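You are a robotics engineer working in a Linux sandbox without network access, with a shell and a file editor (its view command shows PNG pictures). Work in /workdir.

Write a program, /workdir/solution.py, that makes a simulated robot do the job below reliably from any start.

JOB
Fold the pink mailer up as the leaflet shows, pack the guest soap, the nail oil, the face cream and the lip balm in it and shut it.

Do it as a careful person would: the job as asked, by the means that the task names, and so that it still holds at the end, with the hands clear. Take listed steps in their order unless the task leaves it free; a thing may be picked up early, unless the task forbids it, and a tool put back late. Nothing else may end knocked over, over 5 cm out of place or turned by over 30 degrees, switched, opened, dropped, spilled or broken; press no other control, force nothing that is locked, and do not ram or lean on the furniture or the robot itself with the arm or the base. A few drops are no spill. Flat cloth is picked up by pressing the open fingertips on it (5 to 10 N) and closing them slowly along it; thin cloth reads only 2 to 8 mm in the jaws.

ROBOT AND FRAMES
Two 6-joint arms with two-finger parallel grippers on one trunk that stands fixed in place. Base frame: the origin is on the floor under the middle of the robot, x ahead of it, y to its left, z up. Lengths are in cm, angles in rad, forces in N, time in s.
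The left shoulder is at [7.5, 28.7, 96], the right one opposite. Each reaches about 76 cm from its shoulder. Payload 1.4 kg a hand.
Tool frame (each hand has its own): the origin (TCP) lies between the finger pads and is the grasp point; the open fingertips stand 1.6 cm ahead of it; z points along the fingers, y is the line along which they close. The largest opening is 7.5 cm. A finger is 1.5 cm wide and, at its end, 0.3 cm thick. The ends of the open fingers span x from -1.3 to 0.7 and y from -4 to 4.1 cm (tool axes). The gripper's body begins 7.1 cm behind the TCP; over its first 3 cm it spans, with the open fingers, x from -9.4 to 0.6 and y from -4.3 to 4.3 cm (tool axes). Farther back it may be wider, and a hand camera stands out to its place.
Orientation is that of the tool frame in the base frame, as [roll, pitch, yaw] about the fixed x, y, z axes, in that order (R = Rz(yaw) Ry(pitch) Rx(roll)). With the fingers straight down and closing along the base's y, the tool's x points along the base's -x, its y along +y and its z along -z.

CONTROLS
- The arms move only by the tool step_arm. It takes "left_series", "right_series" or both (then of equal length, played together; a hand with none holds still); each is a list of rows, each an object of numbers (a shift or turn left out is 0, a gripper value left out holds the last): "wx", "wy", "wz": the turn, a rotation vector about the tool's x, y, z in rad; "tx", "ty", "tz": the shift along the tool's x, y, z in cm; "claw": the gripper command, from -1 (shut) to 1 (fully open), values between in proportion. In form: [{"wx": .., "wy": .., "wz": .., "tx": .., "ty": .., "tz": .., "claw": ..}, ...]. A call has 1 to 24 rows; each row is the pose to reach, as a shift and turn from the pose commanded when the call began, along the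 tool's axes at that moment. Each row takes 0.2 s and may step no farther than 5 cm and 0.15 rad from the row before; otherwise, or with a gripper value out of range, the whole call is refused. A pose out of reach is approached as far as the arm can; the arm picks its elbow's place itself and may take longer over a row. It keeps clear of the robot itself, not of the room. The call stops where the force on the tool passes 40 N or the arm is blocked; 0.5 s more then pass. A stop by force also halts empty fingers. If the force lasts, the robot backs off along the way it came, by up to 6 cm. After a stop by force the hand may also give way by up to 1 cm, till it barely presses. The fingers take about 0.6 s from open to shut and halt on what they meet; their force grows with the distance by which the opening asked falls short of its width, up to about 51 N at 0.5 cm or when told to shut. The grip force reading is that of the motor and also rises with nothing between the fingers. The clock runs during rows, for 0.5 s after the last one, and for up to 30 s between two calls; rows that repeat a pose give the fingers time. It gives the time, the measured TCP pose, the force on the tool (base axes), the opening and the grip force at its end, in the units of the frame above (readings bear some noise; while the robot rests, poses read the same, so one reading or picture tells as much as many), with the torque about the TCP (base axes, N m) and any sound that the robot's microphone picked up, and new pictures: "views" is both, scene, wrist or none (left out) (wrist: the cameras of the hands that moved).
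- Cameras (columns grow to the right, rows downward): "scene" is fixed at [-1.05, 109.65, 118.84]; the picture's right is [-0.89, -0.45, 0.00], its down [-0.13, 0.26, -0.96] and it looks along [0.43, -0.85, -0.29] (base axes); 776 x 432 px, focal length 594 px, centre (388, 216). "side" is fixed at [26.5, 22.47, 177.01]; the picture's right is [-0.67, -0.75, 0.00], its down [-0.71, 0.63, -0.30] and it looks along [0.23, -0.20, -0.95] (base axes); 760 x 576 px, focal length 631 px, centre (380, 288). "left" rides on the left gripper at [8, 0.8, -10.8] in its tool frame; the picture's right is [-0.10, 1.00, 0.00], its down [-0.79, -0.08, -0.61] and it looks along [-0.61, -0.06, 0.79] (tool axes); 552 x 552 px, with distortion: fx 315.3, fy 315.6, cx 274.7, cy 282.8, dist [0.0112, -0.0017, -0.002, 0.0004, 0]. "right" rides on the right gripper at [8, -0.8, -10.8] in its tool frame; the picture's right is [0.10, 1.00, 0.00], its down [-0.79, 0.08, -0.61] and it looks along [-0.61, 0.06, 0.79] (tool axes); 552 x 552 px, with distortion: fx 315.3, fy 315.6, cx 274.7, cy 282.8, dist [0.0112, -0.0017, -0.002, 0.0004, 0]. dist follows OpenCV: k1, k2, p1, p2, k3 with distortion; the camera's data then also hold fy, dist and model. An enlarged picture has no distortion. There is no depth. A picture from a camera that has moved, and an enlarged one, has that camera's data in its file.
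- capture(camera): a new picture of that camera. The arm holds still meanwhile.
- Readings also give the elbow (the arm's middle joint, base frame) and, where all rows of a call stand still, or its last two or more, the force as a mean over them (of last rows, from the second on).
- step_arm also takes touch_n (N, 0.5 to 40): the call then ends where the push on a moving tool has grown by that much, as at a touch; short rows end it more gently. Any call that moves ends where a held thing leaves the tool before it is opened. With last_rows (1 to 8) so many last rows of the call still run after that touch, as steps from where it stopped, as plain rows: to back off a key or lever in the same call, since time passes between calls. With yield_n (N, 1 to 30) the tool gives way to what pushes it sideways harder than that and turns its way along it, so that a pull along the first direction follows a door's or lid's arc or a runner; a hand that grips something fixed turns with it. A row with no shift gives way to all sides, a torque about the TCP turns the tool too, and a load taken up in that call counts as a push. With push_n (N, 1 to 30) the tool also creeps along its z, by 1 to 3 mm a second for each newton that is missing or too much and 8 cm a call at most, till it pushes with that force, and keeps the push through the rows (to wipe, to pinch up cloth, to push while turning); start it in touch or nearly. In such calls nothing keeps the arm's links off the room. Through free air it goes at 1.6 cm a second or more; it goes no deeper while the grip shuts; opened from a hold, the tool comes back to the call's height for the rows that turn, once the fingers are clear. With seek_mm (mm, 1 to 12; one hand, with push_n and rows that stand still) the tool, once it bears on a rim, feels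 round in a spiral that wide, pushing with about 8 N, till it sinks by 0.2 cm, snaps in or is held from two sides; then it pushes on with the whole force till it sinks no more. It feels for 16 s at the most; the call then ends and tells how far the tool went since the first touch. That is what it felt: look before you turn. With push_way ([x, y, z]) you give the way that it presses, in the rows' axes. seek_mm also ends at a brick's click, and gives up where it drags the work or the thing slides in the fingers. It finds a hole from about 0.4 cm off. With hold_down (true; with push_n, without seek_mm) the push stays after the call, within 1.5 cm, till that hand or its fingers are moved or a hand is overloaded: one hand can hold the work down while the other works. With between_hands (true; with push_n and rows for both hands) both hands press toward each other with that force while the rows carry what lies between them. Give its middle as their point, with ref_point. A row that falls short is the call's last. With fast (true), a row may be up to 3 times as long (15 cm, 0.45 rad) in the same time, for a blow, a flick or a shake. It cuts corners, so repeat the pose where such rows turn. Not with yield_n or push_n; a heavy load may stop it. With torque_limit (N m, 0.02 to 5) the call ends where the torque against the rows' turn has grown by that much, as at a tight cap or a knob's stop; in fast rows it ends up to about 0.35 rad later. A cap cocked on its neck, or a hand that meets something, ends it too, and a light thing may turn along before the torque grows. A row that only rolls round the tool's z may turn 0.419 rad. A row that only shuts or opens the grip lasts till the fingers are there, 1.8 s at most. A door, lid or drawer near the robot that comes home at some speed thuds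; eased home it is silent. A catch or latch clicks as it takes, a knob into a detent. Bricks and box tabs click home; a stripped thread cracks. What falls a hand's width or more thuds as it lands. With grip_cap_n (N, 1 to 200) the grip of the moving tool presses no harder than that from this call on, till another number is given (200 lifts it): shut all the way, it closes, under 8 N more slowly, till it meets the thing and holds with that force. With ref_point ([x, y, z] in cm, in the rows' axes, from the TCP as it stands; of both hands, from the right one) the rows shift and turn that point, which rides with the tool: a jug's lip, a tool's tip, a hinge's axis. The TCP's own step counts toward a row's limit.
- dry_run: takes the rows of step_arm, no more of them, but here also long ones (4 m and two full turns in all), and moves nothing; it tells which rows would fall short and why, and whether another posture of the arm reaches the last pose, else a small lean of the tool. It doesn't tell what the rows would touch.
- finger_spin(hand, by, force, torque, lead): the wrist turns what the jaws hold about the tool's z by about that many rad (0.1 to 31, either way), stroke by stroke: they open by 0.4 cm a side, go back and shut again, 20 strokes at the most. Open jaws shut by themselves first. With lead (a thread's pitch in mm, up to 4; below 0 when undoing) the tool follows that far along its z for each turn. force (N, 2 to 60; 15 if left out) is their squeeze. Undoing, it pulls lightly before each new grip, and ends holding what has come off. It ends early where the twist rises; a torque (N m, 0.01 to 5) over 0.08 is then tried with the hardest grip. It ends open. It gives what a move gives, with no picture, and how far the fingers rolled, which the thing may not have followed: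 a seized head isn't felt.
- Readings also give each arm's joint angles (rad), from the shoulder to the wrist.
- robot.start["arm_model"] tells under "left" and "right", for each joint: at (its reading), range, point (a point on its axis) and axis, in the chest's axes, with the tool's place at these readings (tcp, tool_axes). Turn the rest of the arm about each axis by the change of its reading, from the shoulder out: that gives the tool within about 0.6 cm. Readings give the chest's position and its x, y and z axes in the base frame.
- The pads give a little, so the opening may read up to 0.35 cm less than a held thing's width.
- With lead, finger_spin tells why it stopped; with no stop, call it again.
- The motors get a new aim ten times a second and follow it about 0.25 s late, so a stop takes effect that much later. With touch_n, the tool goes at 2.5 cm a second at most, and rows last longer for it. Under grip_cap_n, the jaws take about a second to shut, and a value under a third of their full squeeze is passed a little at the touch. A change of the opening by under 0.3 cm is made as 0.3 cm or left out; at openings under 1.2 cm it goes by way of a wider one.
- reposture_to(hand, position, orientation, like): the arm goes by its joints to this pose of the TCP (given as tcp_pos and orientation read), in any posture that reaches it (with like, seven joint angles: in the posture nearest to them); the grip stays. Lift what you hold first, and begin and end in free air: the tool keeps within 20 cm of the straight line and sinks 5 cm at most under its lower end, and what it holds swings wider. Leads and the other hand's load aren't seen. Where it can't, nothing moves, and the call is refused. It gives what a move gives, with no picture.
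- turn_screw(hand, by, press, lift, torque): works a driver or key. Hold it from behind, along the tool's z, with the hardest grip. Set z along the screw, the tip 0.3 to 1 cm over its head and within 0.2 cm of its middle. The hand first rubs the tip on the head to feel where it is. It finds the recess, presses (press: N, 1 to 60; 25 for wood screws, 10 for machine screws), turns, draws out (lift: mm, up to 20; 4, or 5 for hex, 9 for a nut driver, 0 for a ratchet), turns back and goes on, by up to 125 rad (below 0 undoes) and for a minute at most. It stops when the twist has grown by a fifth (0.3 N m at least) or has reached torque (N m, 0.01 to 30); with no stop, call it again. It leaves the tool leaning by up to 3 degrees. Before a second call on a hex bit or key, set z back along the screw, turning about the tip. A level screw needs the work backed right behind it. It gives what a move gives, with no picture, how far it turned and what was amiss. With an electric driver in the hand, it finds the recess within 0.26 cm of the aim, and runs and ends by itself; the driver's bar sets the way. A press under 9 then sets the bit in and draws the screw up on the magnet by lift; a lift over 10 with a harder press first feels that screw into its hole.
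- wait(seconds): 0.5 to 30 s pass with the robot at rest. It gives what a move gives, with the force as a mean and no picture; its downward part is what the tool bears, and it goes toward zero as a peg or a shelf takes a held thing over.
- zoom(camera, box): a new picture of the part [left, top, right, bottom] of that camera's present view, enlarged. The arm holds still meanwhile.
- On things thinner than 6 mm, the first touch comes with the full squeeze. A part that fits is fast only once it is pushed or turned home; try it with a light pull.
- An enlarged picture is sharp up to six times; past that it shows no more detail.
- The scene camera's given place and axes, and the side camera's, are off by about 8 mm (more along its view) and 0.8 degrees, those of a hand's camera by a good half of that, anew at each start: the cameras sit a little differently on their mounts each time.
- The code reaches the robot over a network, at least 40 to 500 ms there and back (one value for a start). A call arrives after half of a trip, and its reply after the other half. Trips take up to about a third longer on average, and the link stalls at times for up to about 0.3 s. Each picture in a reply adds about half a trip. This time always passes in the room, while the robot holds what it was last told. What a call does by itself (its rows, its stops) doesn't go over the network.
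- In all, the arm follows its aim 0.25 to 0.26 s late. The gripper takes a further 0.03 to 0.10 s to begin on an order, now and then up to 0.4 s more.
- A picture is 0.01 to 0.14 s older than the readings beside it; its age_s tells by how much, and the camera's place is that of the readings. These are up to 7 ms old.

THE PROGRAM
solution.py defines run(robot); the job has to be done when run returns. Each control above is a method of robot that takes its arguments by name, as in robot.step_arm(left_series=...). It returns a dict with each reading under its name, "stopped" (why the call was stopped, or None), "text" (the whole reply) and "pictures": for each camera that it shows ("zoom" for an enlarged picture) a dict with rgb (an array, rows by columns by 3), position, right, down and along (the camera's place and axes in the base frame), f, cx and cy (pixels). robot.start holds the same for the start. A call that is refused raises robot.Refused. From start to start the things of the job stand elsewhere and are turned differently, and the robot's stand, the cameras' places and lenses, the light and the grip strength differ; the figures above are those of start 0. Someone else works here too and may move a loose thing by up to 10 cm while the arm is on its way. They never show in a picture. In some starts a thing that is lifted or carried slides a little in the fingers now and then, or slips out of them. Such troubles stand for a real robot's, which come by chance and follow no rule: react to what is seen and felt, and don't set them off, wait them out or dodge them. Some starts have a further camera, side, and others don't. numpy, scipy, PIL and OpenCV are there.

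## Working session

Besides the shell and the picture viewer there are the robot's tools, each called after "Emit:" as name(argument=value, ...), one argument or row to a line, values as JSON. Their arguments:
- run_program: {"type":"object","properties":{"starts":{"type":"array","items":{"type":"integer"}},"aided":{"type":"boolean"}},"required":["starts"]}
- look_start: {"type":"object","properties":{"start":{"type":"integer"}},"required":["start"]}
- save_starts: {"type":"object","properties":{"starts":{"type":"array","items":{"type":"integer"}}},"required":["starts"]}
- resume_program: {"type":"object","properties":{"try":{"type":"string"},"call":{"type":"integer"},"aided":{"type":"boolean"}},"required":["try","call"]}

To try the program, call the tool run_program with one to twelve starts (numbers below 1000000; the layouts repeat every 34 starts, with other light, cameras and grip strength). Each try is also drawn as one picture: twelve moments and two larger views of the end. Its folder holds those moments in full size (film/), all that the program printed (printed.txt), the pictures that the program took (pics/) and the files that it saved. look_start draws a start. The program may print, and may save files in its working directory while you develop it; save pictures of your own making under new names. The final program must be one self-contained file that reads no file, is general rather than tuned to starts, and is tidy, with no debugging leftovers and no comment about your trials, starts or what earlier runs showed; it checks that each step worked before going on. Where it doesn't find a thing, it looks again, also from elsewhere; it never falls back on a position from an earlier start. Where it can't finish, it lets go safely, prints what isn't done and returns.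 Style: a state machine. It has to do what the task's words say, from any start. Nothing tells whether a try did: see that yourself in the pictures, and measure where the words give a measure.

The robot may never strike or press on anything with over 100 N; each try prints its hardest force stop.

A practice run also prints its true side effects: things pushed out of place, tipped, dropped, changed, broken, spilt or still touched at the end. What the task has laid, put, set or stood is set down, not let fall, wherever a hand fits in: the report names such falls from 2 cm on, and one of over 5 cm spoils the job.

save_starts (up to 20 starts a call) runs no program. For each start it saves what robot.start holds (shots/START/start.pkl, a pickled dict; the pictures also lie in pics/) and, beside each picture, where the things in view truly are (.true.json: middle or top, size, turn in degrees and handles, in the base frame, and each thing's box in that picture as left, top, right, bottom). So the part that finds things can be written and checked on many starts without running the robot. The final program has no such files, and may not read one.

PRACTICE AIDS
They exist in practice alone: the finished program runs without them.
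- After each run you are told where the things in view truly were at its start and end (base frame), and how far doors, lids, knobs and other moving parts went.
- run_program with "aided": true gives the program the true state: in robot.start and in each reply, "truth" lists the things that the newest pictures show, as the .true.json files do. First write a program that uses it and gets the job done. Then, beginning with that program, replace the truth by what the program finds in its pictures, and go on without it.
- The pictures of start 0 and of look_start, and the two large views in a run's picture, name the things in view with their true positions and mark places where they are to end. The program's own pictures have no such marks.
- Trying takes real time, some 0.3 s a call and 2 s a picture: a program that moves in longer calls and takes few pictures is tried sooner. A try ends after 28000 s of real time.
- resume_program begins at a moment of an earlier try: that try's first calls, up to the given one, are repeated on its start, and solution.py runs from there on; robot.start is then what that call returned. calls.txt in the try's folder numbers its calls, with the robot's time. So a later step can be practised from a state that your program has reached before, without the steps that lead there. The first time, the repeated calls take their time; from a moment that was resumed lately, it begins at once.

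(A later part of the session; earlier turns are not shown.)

```bash
cd /workdir; grep -h "LOCATE\|TAKE\|RELAY\|PACKED" runs/05[34]_*/log.txt | cut -c1-330; grep -h -o ".\{60\}hand out of reach.\{260\}" runs/054_*/*.txt | head -8; cat dev/dbg.py | head -70
```

```text
  LOCATE 593 nail oil [ 38.4 -18.5  74.6] yaw 180 | true [ 38.5 -18.4  75.8] yaw 0.0 tilt 0 ['oil 1.00', 'cream 1.00', 'balm 0.90', 'oil 1.00']
  TAKE 603 left [38.6,-18.3,75.4] up[0,6,8] cam[0,8,-6] nail oil [ 38.6 -17.9  74.6] yaw -178 | true [ 38.5 -18.4  75.8] yaw 0.0 tilt 0 ['oil 0.97'] jaws 5.54 F 8.3
  PACKED 611 nail oil [2.5 0.1 0.3] yaw -91
  LOCATE 616 face cream [38.9 -8.5 74.6] yaw 162 | true [38.9 -8.4 75.9] yaw 0.0 tilt 0 ['cream 1.00', 'balm 0.97', 'cream 1.00']
  TAKE 623 right [38.8,-8.3,75.3] up[-3,3,9] cam[-6,7,-4] face cream [38.7 -8.2 74.6] yaw 162 | true [38.9 -8.4 75.9] yaw 0.0 tilt 0 ['cream 0.96'] jaws 3.54 F 5.0
  PACKED 631 face cream [ 1.2 -5.3  0.3] yaw -63
  LOCATE 635 lip balm [ 29.8 -18.4  74.6] yaw 94 | true [ 29.8 -18.3  75.4] yaw 0.0 tilt 0 ['balm 0.99', 'balm 1.00']
  LOCATE 655 lip balm [ 29.7 -18.4  74.6] yaw 52 | true [ 29.8 -18.3  75.4] yaw 0.0 tilt 0 ['balm 1.00', 'balm 1.00']
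  TAKE 662 right [30.0,-18.4,75.3] up[2,-4,9] cam[4,-8,-5] lip balm [ 30.1 -18.6  74.6] yaw 52 | true [ 29.8 -18.3  75.4] yaw 0.0 tilt 0 ['balm 0.87'] jaws 3.31 F 9.8
  PACKED 671 lip balm [-0.5  5.3  0.3] yaw 31
  LOCATE 533 guest soap [ 48.2 -21.3  74.6] yaw 52 | true [ 48.2 -21.3  75.6] yaw 52.0 tilt 0 ['soap 0.00', 'oil 0.00', 'cream 0.68', 'balm 0.00', 'soap 0.00', 'oil 0.00', 'cream 0.65', 'balm 0.00', 'soap 0.00', 'oil 0.00', 'cream 0.55', 'balm 0.00', 'soap 0.00', 'oil 0.00', 'cream 0.67', 'balm 0.00', 'soap 0.00', 'oil 0.34', 'c
  TAKE 538 right [48.4,-21.5,75.5] up[-6,4,7] cam[-5,4,-7] guest soap [ 48.  -21.2  74.6] yaw 52 | true [ 48.2 -21.3  75.6] yaw 52.0 tilt 0 ['soap 1.00'] jaws 5.38 F 10.9
  PACKED 544 guest soap [ 2.  -0.1  0.3] yaw 90
  LOCATE 579 nail oil [ 61.  -20.9  74.6] yaw 51 | true [ 61.3 -20.9  75.8] yaw 51.0 tilt 0 ['oil 0.00', 'cream 0.65', 'balm 0.00', 'oil 0.00', 'cream 0.58', 'balm 0.00', 'oil 0.00', 'cream 0.46', 'balm 0.00', 'oil 0.00', 'cream 0.62', 'balm 0.00', 'oil 0.33', 'cream 0.55', 'balm 0.00', 'oil 0.00', 'cream 0.84', 'balm 0.00', 'oi
  TAKE 584 right [61.1,-20.9,75.3] up[-4,3,9] cam[-7,5,-5] nail oil [ 60.9 -20.8  74.6] yaw 52 | true [ 61.3 -20.9  75.8] yaw 51.0 tilt 0 ['oil 0.96'] jaws 5.52 F 11.1
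  PACKED 591 nail oil [-1.7  0.   0.3] yaw 91
  LOCATE 596 face cream [ 53.6 -14.5  74.6] yaw 125 | true [ 53.7 -14.5  75.9] yaw 51.0 tilt 0 ['cream 1.00', 'balm 1.00', 'cream 0.91']
  TAKE 601 right [53.6,-14.4,75.3] up[-1,3,9] cam[-3,9,-4] face cream [ 53.5 -14.2  74.6] yaw 125 | true [ 53.7 -14.5  75.9] yaw 51.0 tilt 0 ['cream 0.98'] jaws 3.53 F 9.5
  PACKED 608 face cream [-0.1  5.3  0.3] yaw -71
  LOCATE 613 lip balm [ 56.  -27.7  74.6] yaw 10 | true [ 55.9 -27.7  75.4] yaw 51.0 tilt 0 ['balm 1.00', 'balm 1.00']
  TAKE 618 right [55.7,-28.2,75.2] up[-1,-2,10] cam[-4,-9,-2] lip balm [ 55.7 -28.2  74.6] yaw 10 | true [ 55.9 -27.7  75.4] yaw 51.0 tilt 0 ['balm 0.96'] jaws 3.3 F 10.3
  PACKED 624 lip balm [ 0.5 -5.3  0.3] yaw 43
  LOCATE 463 guest soap [ 44.8 -17.9  74.6] yaw 68 | true [ 44.8 -18.   75.6] yaw -112.0 tilt 0 ['soap 0.00', 'oil 0.00', 'cream 0.53', 'balm 0.00', 'soap 0.00', 'oil 0.00', 'cream 0.64', 'balm 0.00', 'soap 0.00', 'oil 0.00', 'cream 0.56', 'balm 0.00', 'soap 0.00', 'oil 0.00', 'cream 0.60', 'balm 0.00', 'soap 0.00', 'oil 0.00', 
  TAKE 470 left [45.0,-18.1,75.4] up[-6,2,7] cam[-7,3,-7] guest soap [ 44.6 -18.   74.6] yaw 69 | true [ 44.8 -18.   75.6] yaw -112.0 tilt 0 ['soap 0.98'] jaws 5.4 F 6.2
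  PACKED 476 guest soap [ 1.5 -0.1  0.3] yaw 90
  LOCATE 510 nail oil [ 32.3 -22.   74.6] yaw 68 | true [ 32.4 -22.1  75.8] yaw -112.0 tilt 0 ['oil 0.00', 'cream 0.69', 'balm 0.00', 'oil 0.00', 'cream 0.58', 'balm 0.00', 'oil 0.01', 'cream 0.58', 'balm 0.00', 'oil 0.00', 'cream 0.57', 'balm 0.00', 'oil 0.00', 'cream 0.49', 'balm 0.00', 'oil 0.00', 'cream 0.82', 'balm 0.00', '
  TAKE 517 left [32.5,-22.2,75.4] up[-5,2,8] cam[-8,3,-5] nail oil [ 32.2 -22.1  74.6] yaw 68 | true [ 32.4 -22.1  75.8] yaw -112.0 tilt 0 ['oil 1.00'] jaws 5.51 F 12.0
  PACKED 523 nail oil [-2.1  0.1  0.3] yaw 89
  LOCATE 572 face cream [78.9 27.1 74.6] yaw 70 | true [ 41.6 -26.1  75.9] yaw -112.0 tilt 0 ['cream 0.66', 'balm 0.00', 'cream 0.20', 'cream 0.53', 'balm 0.00', 'cream 0.57', 'balm 0.00', 'cream 0.49', 'cream 0.67', 'balm 0.00', 'cream 0.51', 'cream 0.81', 'balm 0.00', 'cream 0.44', 'cream 0.63', 'balm 0.00', 'cream 0.47', 'cre
  LOCATE 581 face cream [71.6 28.7 74.6] yaw 9 | true [ 41.6 -26.1  75.9] yaw -112.0 tilt 0 ['cream 0.76', 'balm 0.00', 'cream 0.75']
  RELAY
  TAKE 583 left [72.2,28.5,75.5] up[-7,3,6] cam[-6,2,-8] face cream [71.6 28.7 74.6] yaw 9 | true [ 41.6 -26.1  75.9] yaw -112.0 tilt 0 ['cream 0.57'] jaws 7.51 F 0.1
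  LOCATE 592 face cream [78.3 25.5 74.6] yaw 110 | true [ 41.6 -26.1  75.9] yaw -112.0 tilt 0 ['cream 0.70', 'balm 0.00', 'cream 0.78']
  LOCATE 601 face cream [78.6 24.6 74.6] yaw 92 | true [ 41.6 -26.1  75.9] yaw -112.0 tilt 0 ['cream 0.75', 'balm 0.00', 'cream 0.80']
  LOCATE 616 face cream [71.9 14.8 74.6] yaw 55 | true [ 41.6 -26.1  75.9] yaw -112.0 tilt 0 ['cream 0.76', 'balm 0.00', 'cream 0.66', 'cream 0.51', 'balm 0.00', 'cream 0.72', 'balm 0.00', 'cream 0.73']
  LOCATE 646 face cream [71.7 13.9 74.6] yaw 101 | true [ 41.6 -26.1  75.9] yaw -112.0 tilt 0 ['cream 0.70', 'balm 0.00', 'cream 0.65', 'cream 0.54', 'balm 0.00', 'cream 0.65', 'balm 0.00', 'cream 0.52', 'cream 0.49', 'balm 0.00', 'cream 0.71', 'balm 0.00', 'cream 0.59', 'cream 0.68', 'balm 0.00', 'cream 0.68', 'cream 0.70', 'ba
  LOCATE 672 face cream [71.8 14.1 74.6] yaw 55 | true [ 41.6 -26.1  75.9] yaw -112.0 tilt 0 ['cream 0.66', 'balm 0.00', 'cream 0.70', 'cream 0.70', 'balm 0.00', 'cream 0.66', 'cream 0.66', 'balm 0.00', 'cream 0.57', 'cream 0.57', 'balm 0.00', 'cream 0.50', 'cream 0.65', 'balm 0.00', 'cream 0.73']
  LOCATE 701 face cream [75.  28.9 74.6] yaw 44 | true [ 41.6 -26.1  75.9] yaw -112.0 tilt 0 ['cream 0.77', 'balm 0.00', 'cream 0.66', 'cream 0.55', 'balm 0.00', 'cream 0.70', 'balm 0.00', 'cream 0.69', 'cream 0.56', 'balm 0.00', 'cream 0.50', 'cream 0.64', 'balm 0.00', 'cream 0.69', 'cream 0.72', 'balm 0.00', 'cream 0.73']
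  RELAY
  TAKE 703 left [75.6,28.7,75.5] up[-8,3,6] cam[-5,2,-8] face cream [75.  28.9 74.6] yaw 44 | true [ 41.6 -26.1  75.9] yaw -112.0 tilt 0 ['cream 0.68'] jaws 7.51 F 0.0
  LOCATE 755 face cream [82.4  0.9 74.6] yaw 134 | true [ 41.6 -26.1  75.9] yaw -112.0 tilt 0 ['cream 0.66', 'balm 0.00', 'cream 0.67', 'cream 0.53', 'balm 0.00', 'cream 0.61', 'balm 0.00', 'cream 0.59', 'cream 0.57', 'balm 0.00', 'cream 0.00', 'cream 0.67', 'balm 0.00', 'cream 0.66', 'cream 0.51', 'balm 0.00', 'cream 0.66', 'ba
  LOCATE 764 face cream [81.5  1.  74.6] yaw 152 | true [ 41.6 -26.1  75.9] yaw -112.0 tilt 0 ['cream 0.78', 'balm 0.00', 'cream 0.85']
  LOCATE 773 face cream [80.5  1.4 74.6] yaw -8 | true [ 41.6 -26.1  75.9] yaw -112.0 tilt 0 ['cream 0.78', 'balm 0.00', 'cream 0.80']
  LOCATE 782 face cream [71.9  3.2 74.6] yaw 114 | true [ 41.6 -26.1  75.9] yaw -112.0 tilt 0 ['cream 0.76', 'balm 0.00', 'cream 0.76']
  LOCATE 791 face cream [72.   3.3 74.6] yaw -170 | true [ 41.6 -26.1  75.9] yaw -112.0 tilt 0 ['cream 0.77', 'balm 0.00', 'cream 0.79']
  LOCATE 800 face cream [82.9  0.5 74.6] yaw 21 | true [ 41.6 -26.1  75.9] yaw -112.0 tilt 0 ['cream 0.78', 'balm 0.00', 'cream 0.78']
  LOCATE 809 face cream [71.8  3.3 74.6] yaw 24 | true [ 41.6 -26.1  75.9] yaw -112.0 tilt 0 ['cream 0.78', 'balm 0.00', 'cream 0.75']
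  LOCATE 835 face cream [72.1 14.8 74.6] yaw -175 | true [ 41.6 -26.1  75.9] yaw -112.0 tilt 0 ['cream 0.79', 'balm 0.00', 'cream 0.60', 'cream 0.62', 'balm 0.00', 'cream 0.46', 'cream 0.69', 'balm 0.00', 'cream 0.55', 'cream 0.62', 'balm 0.00', 'cream 0.42', 'cream 0.70', 'balm 0.00', 'cream 0.75']

import pickle
np.set_printoptions(precision=2, suppress=True, linewidth=200)
def log(*a):
    if log.echo: print(*a)
    else:
        with open('log.txt','a') as f: print(*a,file=f)
log.echo=False
class Spy:
    """counts calls, keeps truth"""
    def __init__(s, robot): s.r=robot; s.start=robot.start; s.n=0; s.truth=robot.start.get('truth'); s.Refused=robot.Refused; s.t=0
    def __getattr__(s, k):
        f=getattr(s.r,k)
        def g(**kw):
            s.n+=1; r=f(**kw)
            if r.get('pictures'): s.truth=r.get('truth')
            s.t=r.get('time_s',s.t)
            for l in r['text'].split('\n'):
                if any(w in l.lower() for w in ('sound','heard','click','thud','short')): log('   [call',s.n,']',l[:200])
            return r
        return g
_view=Rig.view
def _saving_view(self, hand, picture=None):
    picture = picture or self.robot.capture(camera=hand)['pictures'][hand]
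    v=_view(self,hand,picture); p=dict(picture); p['rgb']=cv2.imencode('.jpg',p['rgb'],[cv2.IMWRITE_JPEG_QUALITY,97,cv2.IMWRITE_JPEG_SAMPLING_FACTOR,cv2.IMWRITE_JPEG_SAMPLING_FACTOR_444])[1]
    if not getattr(self.robot,'twin',0) == 1:
        pickle.dump(dict(pic=p,hand=hand,q=v.q,way=v.way,pose=v.pose,own=self.arms[hand].balls(),other=self.arms[OTHER[hand]].balls(),counts=self.arms[hand].balance.counts,truth=self.robot.truth,jaws=self.arms[hand].jaws),open(f'view{self.robot.n:03d}{hand[0]}.pkl','wb'))
    return v
Rig.view=_saving_view
Spy.twin=0
def true_place(truth):
    T={t['name']:t for t in truth or []}
    if 'pink mailer' not in T: return None
    m=T['pink mailer']; A=[];B=[]
    for n,p in (('front wall',(-5.68,0)),('back wall',(5.68,0)),('right outer wall',(0,-9.33)),('left outer wall',(0,9.33))):
        if 'pink mailer '+n in T: A.append(complex(*p)); B.append(complex(*T['pink mailer '+n]['pivot'][:2]))
    if len(A)<2: return np.array([*m['centre'][:2],wrap((m['yaw']+90)*DEG)])
    A=np.array(A+[0]);B=np.array(B+[complex(*m['centre'][:2])]); yaw=np.angle(((B-B.mean())*np.conj(A-A.mean())).sum()); c=B.mean()-A.mean()*np.exp(1j*yaw)
    return np.array([c.real,c.imag,yaw])
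TN={'front wall':'front','back wall':'back','lid':'lid','tuck flap':'tuck'}
for _s in SIDE: TN.update({f'{_s} front ear':f'{_s} front ear',f'{_s} back ear':f'{_s} back ear',f'{_s} outer wall':f'{_s} outer',f'{_s} wall top':f'{_s} top',f'{_s} inner wall':f'{_s} inner',f'{_s} lid wing':f'{_s} wing'})
def true_angles(truth): return {TN[t['name'][12:]]:t['now'] for t in truth or [] if 'now' in t and t['name'][12:] in TN}
def brief(d): return ' '.join(f"{''.join(w[0] for w in k.split()) if ' ' in k else k}={v:.0f}" for k,v in sorted(d.items(),key=lambda e:NAMES.index(e[0])) if abs(v)>=2.5)
def pp(p): return 'None' if p is None else f'({p[0]:.2f} {p[1]:.2f} {p[2]/DEG:.1f})'
def zoom(robot, cam, P, size):
    if not hasattr(zoom,'c'): zoom.c={}
    if cam not in zoom.c: zoom.c[cam]=robot.start['pictures'].get(cam) or robot.capture(camera=cam)['pictures'][cam]
    c=zoom.c[cam]; Q=np.array([c['right'],c['down'],c['along']])@(np.array(P)-c['position'])
    x,y=c['f']*Q[0]/Q[2]+c['cx'],c['f']*Q[1]/Q[2]+c['cy']; H,W=c['rgb'].shape[:2]
    w=c['f']*size/Q[2]/2; hh=w*H/W; x=min(max(x,w),W-w); y=min(max(y,hh),H-hh)
    return robot.zoom(camera=cam,box=[int(x-w),int(y-hh),int(x+w),int(y+hh)])
def hzoom(rig,h,P,size):
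    a=rig.arms[h]; c=rig.robot.start['pictures'].get(h) or dict(f=315,cx=276,cy=276); Q=apply(inv(a.model.camera(a.q,a.way)),np.array([P]))[0]
    x,y=c['f']*Q[0]/Q[2]+c['cx'],c['f']*Q[1]/Q[2]+c['cy']; w=c['f']*size/Q[2]/2; x,y=np.clip([x,y],w,552-w)
    return rig.robot.zoom(camera=h,box=[int(x-w),int(y-w),int(x+w),int(y+w)])

def pose_text(P): return f"{np.round((P@[0,0,TIP,1])[:3],1).tolist()} up{np.round(-P[:3,2]*10).astype(int).tolist()} cam{np.round(P[:3,0]*10).astype(int).tolist()}".replace(', ',',')
def plan_text(st,p): return f"   plan {p.hand} {p.score:.2f} {pose_text(st.keys[1].pose[p.way])}"+('' if p.hold is None else f" hold {pose_text(p.hold[0].keys[p.hold[0].pause].pose[p.hold[1]])}")
```

```bash
cd /workdir && grep -h "out of reach, " runs/054_*/log.txt | cut -c1-260; grep -n -A8 "out of reach, " runs/054_start15/log.txt | cut -c1-200 | head -40; sed -n 1,210p src/a_base.py | grep -n "def \|^class \|^[A-Z_, ]* = " 
```

```text
   [call 140 ] left hand out of reach, approached as far as the arm can: row 20 (row 20: the arm would meet the robot's body; short by 1.1 cm and 0.017 rad)
   [call 166 ] left hand out of reach, approached as far as the arm can: row 6 (row 6: the arm would meet the robot's body; short by 0.4 cm and 0.0 rad)
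   [call 156 ] right hand out of reach, approached as far as the arm can: row 9 (row 9: the arm would meet the robot's body; short by 1.8 cm and 0.052 rad)
   [call 157 ] right hand out of reach, approached as far as the arm can: row 5 (row 5: the arm would meet the robot's body; short by 1.8 cm and 0.017 rad)
   [call 158 ] right hand out of reach, approached as far as the arm can: row 1 (row 1: the arm would meet the robot's body; short by 3.5 cm and 0.07 rad)
   [call 159 ] right hand out of reach, approached as far as the arm can: row 5 (row 5: the arm would meet the robot's body; short by 1.9 cm and 0.017 rad)
   [call 160 ] right hand out of reach, approached as far as the arm can: row 1 (row 1: the arm would meet the robot's body; short by 3.3 cm and 0.105 rad)
   [call 161 ] right hand out of reach, approached as far as the arm can: row 5 (row 5: the arm would meet the robot's body; short by 1.8 cm and 0.017 rad)
   [call 162 ] right hand out of reach, approached as far as the arm can: row 1 (row 1: the arm would meet the robot's body; short by 3.5 cm and 0.052 rad)
   [call 163 ] right hand out of reach, approached as far as the arm can: row 5 (row 5: the arm would meet the robot's body; short by 1.9 cm and 0.017 rad)
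   [call 164 ] right hand out of reach, approached as far as the arm can: row 1 (row 1: the arm would meet the robot's body; short by 3.2 cm and 0.105 rad)
   [call 165 ] right hand out of reach, approached as far as the arm can: row 5 (row 5: the arm would meet the robot's body; short by 1.9 cm and 0.017 rad)
   [call 166 ] right hand out of reach, approached as far as the arm can: row 1 (row 1: the arm would meet the robot's body; short by 3.6 cm and 0.087 rad)
   [call 167 ] right hand out of reach, approached as far as the arm can: row 5 (row 5: the arm would meet the robot's body; short by 1.8 cm and 0.017 rad)
   [call 168 ] right hand out of reach, approached as far as the arm can: row 1 (row 1: the arm would meet the robot's body; short by 3.6 cm and 0.105 rad)
   [call 169 ] right hand out of reach, approached as far as the arm can: row 5 (row 5: the arm would meet the robot's body; short by 1.9 cm and 0.017 rad)
   [call 170 ] right hand out of reach, approached as far as the arm can: row 1 (row 1: the arm would meet the robot's body; short by 2.1 cm and 0.105 rad)
   [call 171 ] right hand out of reach, approached as far as the arm can: row 5 (row 5: the arm would meet the robot's body; short by 1.8 cm and 0.017 rad)
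   [call 172 ] right hand out of reach, approached as far as the arm can: row 1 (row 1: the arm would meet the robot's body; short by 3.6 cm and 0.017 rad)
   [call 173 ] right hand out of reach, approached as far as the arm can: row 5 (row 5: the arm would meet the robot's body; short by 1.9 cm and 0.017 rad)
   [call 174 ] right hand out of reach, approached as far as the arm can: row 1 (row 1: the arm would meet the robot's body; short by 3.6 cm and 0.087 rad)
   [call 175 ] right hand out of reach, approached as far as the arm can: row 5 (row 5: the arm would meet the robot's body; short by 1.8 cm and 0.017 rad)
   [call 176 ] right hand out of reach, approached as far as the arm can: row 1 (row 1: the arm would meet the robot's body; short by 3.5 cm and 0.087 rad)
   [call 177 ] right hand out of reach, approached as far as the arm can: row 5 (row 5: the arm would meet the robot's body; short by 1.8 cm and 0.017 rad)
   [call 178 ] right hand out of reach, approached as far as the arm can: row 1 (row 1: the arm would meet the robot's body; short by 3.7 cm and 0.0 rad)
   [call 179 ] right hand out of reach, approached as far as the arm can: row 5 (row 5: the arm would meet the robot's body; short by 1.8 cm and 0.017 rad)
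   [call 180 ] right hand out of reach, approached as far as the arm can: row 1 (row 1: the arm would meet the robot's body; short by 2.1 cm and 0.122 rad)
   [call 181 ] right hand out of reach, approached as far as the arm can: row 5 (row 5: the arm would meet the robot's body; short by 1.8 cm and 0.017 rad)
   [call 182 ] right hand out of reach, approached as far as the arm can: row 1 (row 1: the arm would meet the robot's body; short by 3.7 cm and 0.0 rad)
   [call 183 ] right hand out of reach, approached as far as the arm can: row 5 (row 5: the arm would meet the robot's body; short by 1.8 cm and 0.017 rad)
   [call 184 ] right hand out of reach, approached as far as the arm can: row 1 (row 1: the arm would meet the robot's body; short by 3.1 cm and 0.105 rad)
   [call 185 ] right hand out of reach, approached as far as the arm can: row 5 (row 5: the arm would meet the robot's body; short by 1.9 cm and 0.017 rad)
   [call 186 ] right hand out of reach, approached as far as the arm can: row 1 (row 1: the arm would meet the robot's body; short by 3.1 cm and 0.105 rad)
   [call 187 ] right hand out of reach, approached as far as the arm can: row 5 (row 5: the arm would meet the robot's body; short by 1.9 cm and 0.017 rad)
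   [call 188 ] right hand out of reach, approached as far as the arm can: row 1 (row 1: the arm would meet the robot's body; short by 3.7 cm and 0.017 rad)
   [call 189 ] right hand out of reach, approached as far as the arm can: row 5 (row 5: the arm would meet the robot's body; short by 1.8 cm and 0.017 rad)
   [call 190 ] right hand out of reach, approached as far as the arm can: row 1 (row 1: the arm would meet the robot's body; short by 3.4 cm and 0.035 rad)
   [call 371 ] left hand out of reach, approached as far as the arm can: row 15 (row 15: the arm would meet the robot's body; short by 0.6 cm and 0.017 rad)
   [call 372 ] left hand out of reach, approached as far as the arm can: row 5 (row 5: the arm would meet the robot's body; short by 1.2 cm and 0.017 rad)
   [call 374 ] right hand out of reach, approached as far as the arm can: row 11 (row 11: joint 4 at its end (1 is at the shoulder); short by 0.4 cm and 0.052 rad)
   [call 375 ] left hand out of reach, approached as far as the arm can: row 5 (row 5: the arm would meet the robot's body; short by 1.2 cm and 0.017 rad)
   [call 253 ] left hand out of reach, approached as far as the arm can: row 20 (row 20: the arm would meet the robot's body; short by 0.4 cm and 0.0 rad)
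   [call 255 ] right hand out of reach, approached as far as the arm can: row 8 (row 8: joint 4 at its end (1 is at the shoulder); short by 2.7 cm and 0.07 rad)
   [call 265 ] left hand out of reach, approached as far as the arm can: row 24 (row 24: the arm would meet the robot's body; short by 1.9 cm and 0.035 rad)
   [call 151 ] right hand out of reach, approached as far as the arm can: row 8 (row 8: the arm would meet the robot's body; short by 1.2 cm and 0.035 rad)
   [call 152 ] right hand out of reach, approached as far as the arm can: row 5 (row 5: the arm would meet the robot's body; short by 1.5 cm and 0.0 rad)
   [call 153 ] right hand out of reach, approached as far as the arm can: row 1 (row 1: the arm would meet the robot's body; short by 3.7 cm and 0.087 rad)
   [call 154 ] right hand out of reach, approached as far as the arm can: row 5 (row 5: the arm would meet the robot's body; short by 1.5 cm and 0.0 rad)
   [call 155 ] right hand out of reach, approached as far as the arm can: row 1 (row 1: the arm would meet the robot's body; short by 3.7 cm and 0.087 rad)
   [call 156 ] right hand out of reach, approached as far as the arm can: row 5 (row 5: the arm would meet the robot's body; short by 1.5 cm and 0.0 rad)
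   [call 157 ] right hand out of reach, approached as far as the arm can: row 1 (row 1: the arm would meet the robot's body; short by 3.7 cm and 0.017 rad)
   [call 158 ] right hand out of reach, approached as far as the arm can: row 5 (row 5: the arm would meet the robot's body; short by 1.5 cm and 0.0 rad)
   [call 159 ] right hand out of reach, approached as far as the arm can: row 1 (row 1: the arm would meet the robot's body; short by 3.1 cm and 0.122 rad)
   [call 160 ] right hand out of reach, approached as far as the arm can: row 5 (row 5: the arm would meet the robot's body; short by 1.5 cm and 0.0 rad)
   [call 161 ] right hand out of reach, approached as far as the arm can: row 1 (row 1: the arm would meet the robot's body; short by 2.4 cm and 0.122 rad)
   [call 162 ] right hand out of reach, approached as far as the arm can: row 5 (row 5: the arm would meet the robot's body; short by 1.5 cm and 0.0 rad)
   [call 163 ] right hand out of reach, approached as far as the arm can: row 1 (row 1: the arm would meet the robot's body; short by 2.9 cm and 0.122 rad)
   [call 164 ] right hand out of reach, approached as far as the arm can: row 5 (row 5: the arm would meet the robot's body; short by 1.5 cm and 0.0 rad)
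   [call 165 ] right hand out of reach, approached as far as the arm can: row 1 (row 1: the arm would meet the robot's body; short by 3.7 cm and 0.07 rad)
   [call 166 ] right hand out of reach, approached as far as the arm can: row 5 (row 5: the arm would meet the robot's body; short by 1.5 cm and 0.0 rad)
   [call 167 ] right hand out of reach, approached as far as the arm can: row 1 (row 1: the arm would meet the robot's body; short by 3.5 cm and 0.105 rad)
   [call 168 ] right hand out of reach, approached as far as the arm can: row 5 (row 5: the arm would meet the robot's body; short by 1.5 cm and 0.0 rad)
   [call 169 ] right hand out of reach, approached as far as the arm can: row 1 (row 1: the arm would meet the robot's body; short by 3.7 cm and 0.052 rad)
   [call 170 ] right hand out of reach, approached as far as the arm can: row 5 (row 5: the arm would meet the robot's body; short by 1.5 cm and 0.0 rad)
   [call 171 ] right hand out of reach, approached as far as the arm can: row 1 (row 1: the arm would meet the robot's body; short by 2.7 cm and 0.105 rad)
   [call 172 ] right hand out of reach, approached as far as the arm can: row 5 (row 5: the arm would meet the robot's body; short by 1.5 cm and 0.0 rad)
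76:   [call 156 ] right hand out of reach, approached as far as the arm can: row 9 (row 9: the arm would meet the robot's body; short by 1.8 cm and 0.052 rad)
77-TROUBLE 156 a move was cut short: out of reach
78:   [call 157 ] right hand out of reach, approached as far as the arm can: row 5 (row 5: the arm would meet the robot's body; short by 1.8 cm and 0.017 rad)
79:   [call 158 ] right hand out of reach, approached as far as the arm can: row 1 (row 1: the arm would meet the robot's body; short by 3.5 cm and 0.07 rad)
80-  LOOK 158 422s n0 sh0.81 cpu0 (35.64 8.30 -14.4)  front=77 back=77 lfe=89 
81-       err None 
82:   [call 159 ] right hand out of reach, approached as far as the arm can: row 5 (row 5: the arm would meet the robot's body; short by 1.9 cm and 0.017 rad)
83:   [call 160 ] right hand out of reach, approached as far as the arm can: row 1 (row 1: the arm would meet the robot's body; short by 3.3 cm and 0.105 rad)
84-  LOOK 160 424s n0 sh0.81 cpu0 (35.64 8.30 -14.4)  front=77 back=77 lfe=89 
85-       err None 
86:   [call 161 ] right hand out of reach, approached as far as the arm can: row 5 (row 5: the arm would meet the robot's body; short by 1.8 cm and 0.017 rad)
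87:   [call 162 ] right hand out of reach, approached as far as the arm can: row 1 (row 1: the arm would meet the robot's body; short by 3.5 cm and 0.052 rad)
88-  LOOK 162 427s n0 sh0.81 cpu0 (35.64 8.30 -14.4)  front=77 back=77 lfe=89 
89-       err None 
90:   [call 163 ] right hand out of reach, approached as far as the arm can: row 5 (row 5: the arm would meet the robot's body; short by 1.9 cm and 0.017 rad)
91:   [call 164 ] right hand out of reach, approached as far as the arm can: row 1 (row 1: the arm would meet the robot's body; short by 3.2 cm and 0.105 rad)
92-  LOOK 164 429s n0 sh0.81 cpu0 (35.64 8.30 -14.4)  front=77 back=77 lfe=89 
93-       err None 
94:   [call 165 ] right hand out of reach, approached as far as the arm can: row 5 (row 5: the arm would meet the robot's body; short by 1.9 cm and 0.017 rad)
95:   [call 166 ] right hand out of reach, approached as far as the arm can: row 1 (row 1: the arm would meet the robot's body; short by 3.6 cm and 0.087 rad)
96-  LOOK 166 432s n0 sh0.81 cpu0 (35.64 8.30 -14.4)  front=77 back=77 lfe=89 
97-       err None 
98:   [call 167 ] right hand out of reach, approached as far as the arm can: row 5 (row 5: the arm would meet the robot's body; short by 1.8 cm and 0.017 rad)
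99:   [call 168 ] right hand out of reach, approached as far as the arm can: row 1 (row 1: the arm would meet the robot's body; short by 3.6 cm and 0.105 rad)
100-  LOOK 168 434s n0 sh0.81 cpu0 (35.64 8.30 -14.4)  front=77 back=77 lfe=89 
101-       err None 
102:   [call 169 ] right hand out of reach, approached as far as the arm can: row 5 (row 5: the arm would meet the robot's body; short by 1.9 cm and 0.017 rad)
103:   [call 170 ] right hand out of reach, approached as far as the arm can: row 1 (row 1: the arm would meet the robot's body; short by 2.1 cm and 0.105 rad)
104-  LOOK 170 436s n0 sh0.81 cpu0 (35.64 8.30 -14.4)  front=77 back=77 lfe=89 
105-       err None 
106:   [call 171 ] right hand out of reach, approached as far as the arm can: row 5 (row 5: the arm would meet the robot's body; short by 1.8 cm and 0.017 rad)
107:   [call 172 ] right hand out of reach, approached as far as the arm can: row 1 (row 1: the arm would meet the robot's body; short by 3.6 cm and 0.017 rad)
108-  LOOK 172 439s n0 sh0.81 cpu0 (35.64 8.30 -14.4)  front=77 back=77 lfe=89 
109-       err None 
110:   [call 173 ] right hand out of reach, approached as far as the arm can: row 5 (row 5: the arm would meet the robot's body; short by 1.9 cm and 0.017 rad)
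111:   [call 174 ] right hand out of reach, approached as far as the arm can: row 1 (row 1: the arm would meet the robot's body; short by 3.6 cm and 0.087 rad)
112-  LOOK 174 441s n0 sh0.81 cpu0 (35.64 8.30 -14.4)  front=77 back=77 lfe=89 
113-       err None 
114:   [call 175 ] right hand out of reach, approached as far as the arm can: row 5 (row 5: the arm would meet the robot's body; short by 1.8 cm and 0.017 rad)
115:   [call 176 ] right hand out of reach, approached as far as the arm can: row 1 (row 1: the arm would meet the robot's body; short by 3.5 cm and 0.087 rad)
22:EX, EY, EZ = np.eye(3)
23:DEG = np.pi / 180
24:TABLE = 74.0
27:def shift(x=0.0, y=0.0, z=0.0):
35:def turn(axis, angle):
43:def nudge(six):
50:def as_six(pose):
55:def apply(pose, points):
59:def unit(vectors):
63:def capped(vector, length):
67:def wrap(angle):
71:def on_table(place):
78:DOWN = turn(EY, np.pi)
81:class Trouble(Exception):
87:SIDE = {'left': 1.0, 'right': -1.0}
88:OTHER = {'left': 'right', 'right': 'left'}
89:JOINT_LOW = np.array([-2.583, -1.536, 0.42, -1.536, 0.2, -2.059])
90:JOINT_HIGH = np.array([3.019, 2.059, 2.75, 1.536, 2.94, 2.059])
91:JOINT_STIFFNESS = np.array([6600, 6600, 7050, 1030, 1030, 850])  # N cm for each rad
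92:UNREAD_GIVE = 0.06  # the share of a joint's give that its motor does not see
93:UPPER_ARM, FOREARM, FOREARM_RISE, WRIST_LINK = 26.4, 24.5, 6.0, 7.4
94:WRIST_TO_TCP = np.array([4.4, 0.0, 16.63])
95:TIP = 1.6
96:WIDE = 7.5
99:def link_poses(hand, q):
112:def tool_pose(hand, q):
116:def tip_of(pose):
120:def joint_angles(hand, pose):
139:def joint_room(q):
144:def ease(q, elbow=0.85):
149:def gravity_torques(hand, q):
163:def yielding(hand, q, force):
172:class ArmModel:
175:    OFFSET, SAG, PLAY, BACKLASH, FOOT, MOUNT = (slice(k, k + 6) for k in range(0, 36, 6))
176:    USUAL = np.r_[np.zeros(6), np.array([0, .05, .05, .35, .35, 0, 0, .05, 0, .1, .22, 0,
178:    SPREAD = np.r_[np.array([.4, .7, .7, 2.5, 2, 2, .001, .04, .05, .15, .15, .001, .001, .05, .03, .1, .1, .001,
182:    def __init__(self, hand, camera_mount):
187:    def _foot(self, errors):
191:    def _bend(self, q, errors):
195:    def links(self, q, way=0.0, errors=None):
200:    def tool(self, q, way=0.0):
203:    def camera(self, q, way=0.0, errors=None):
207:    def joints(self, pose):
```

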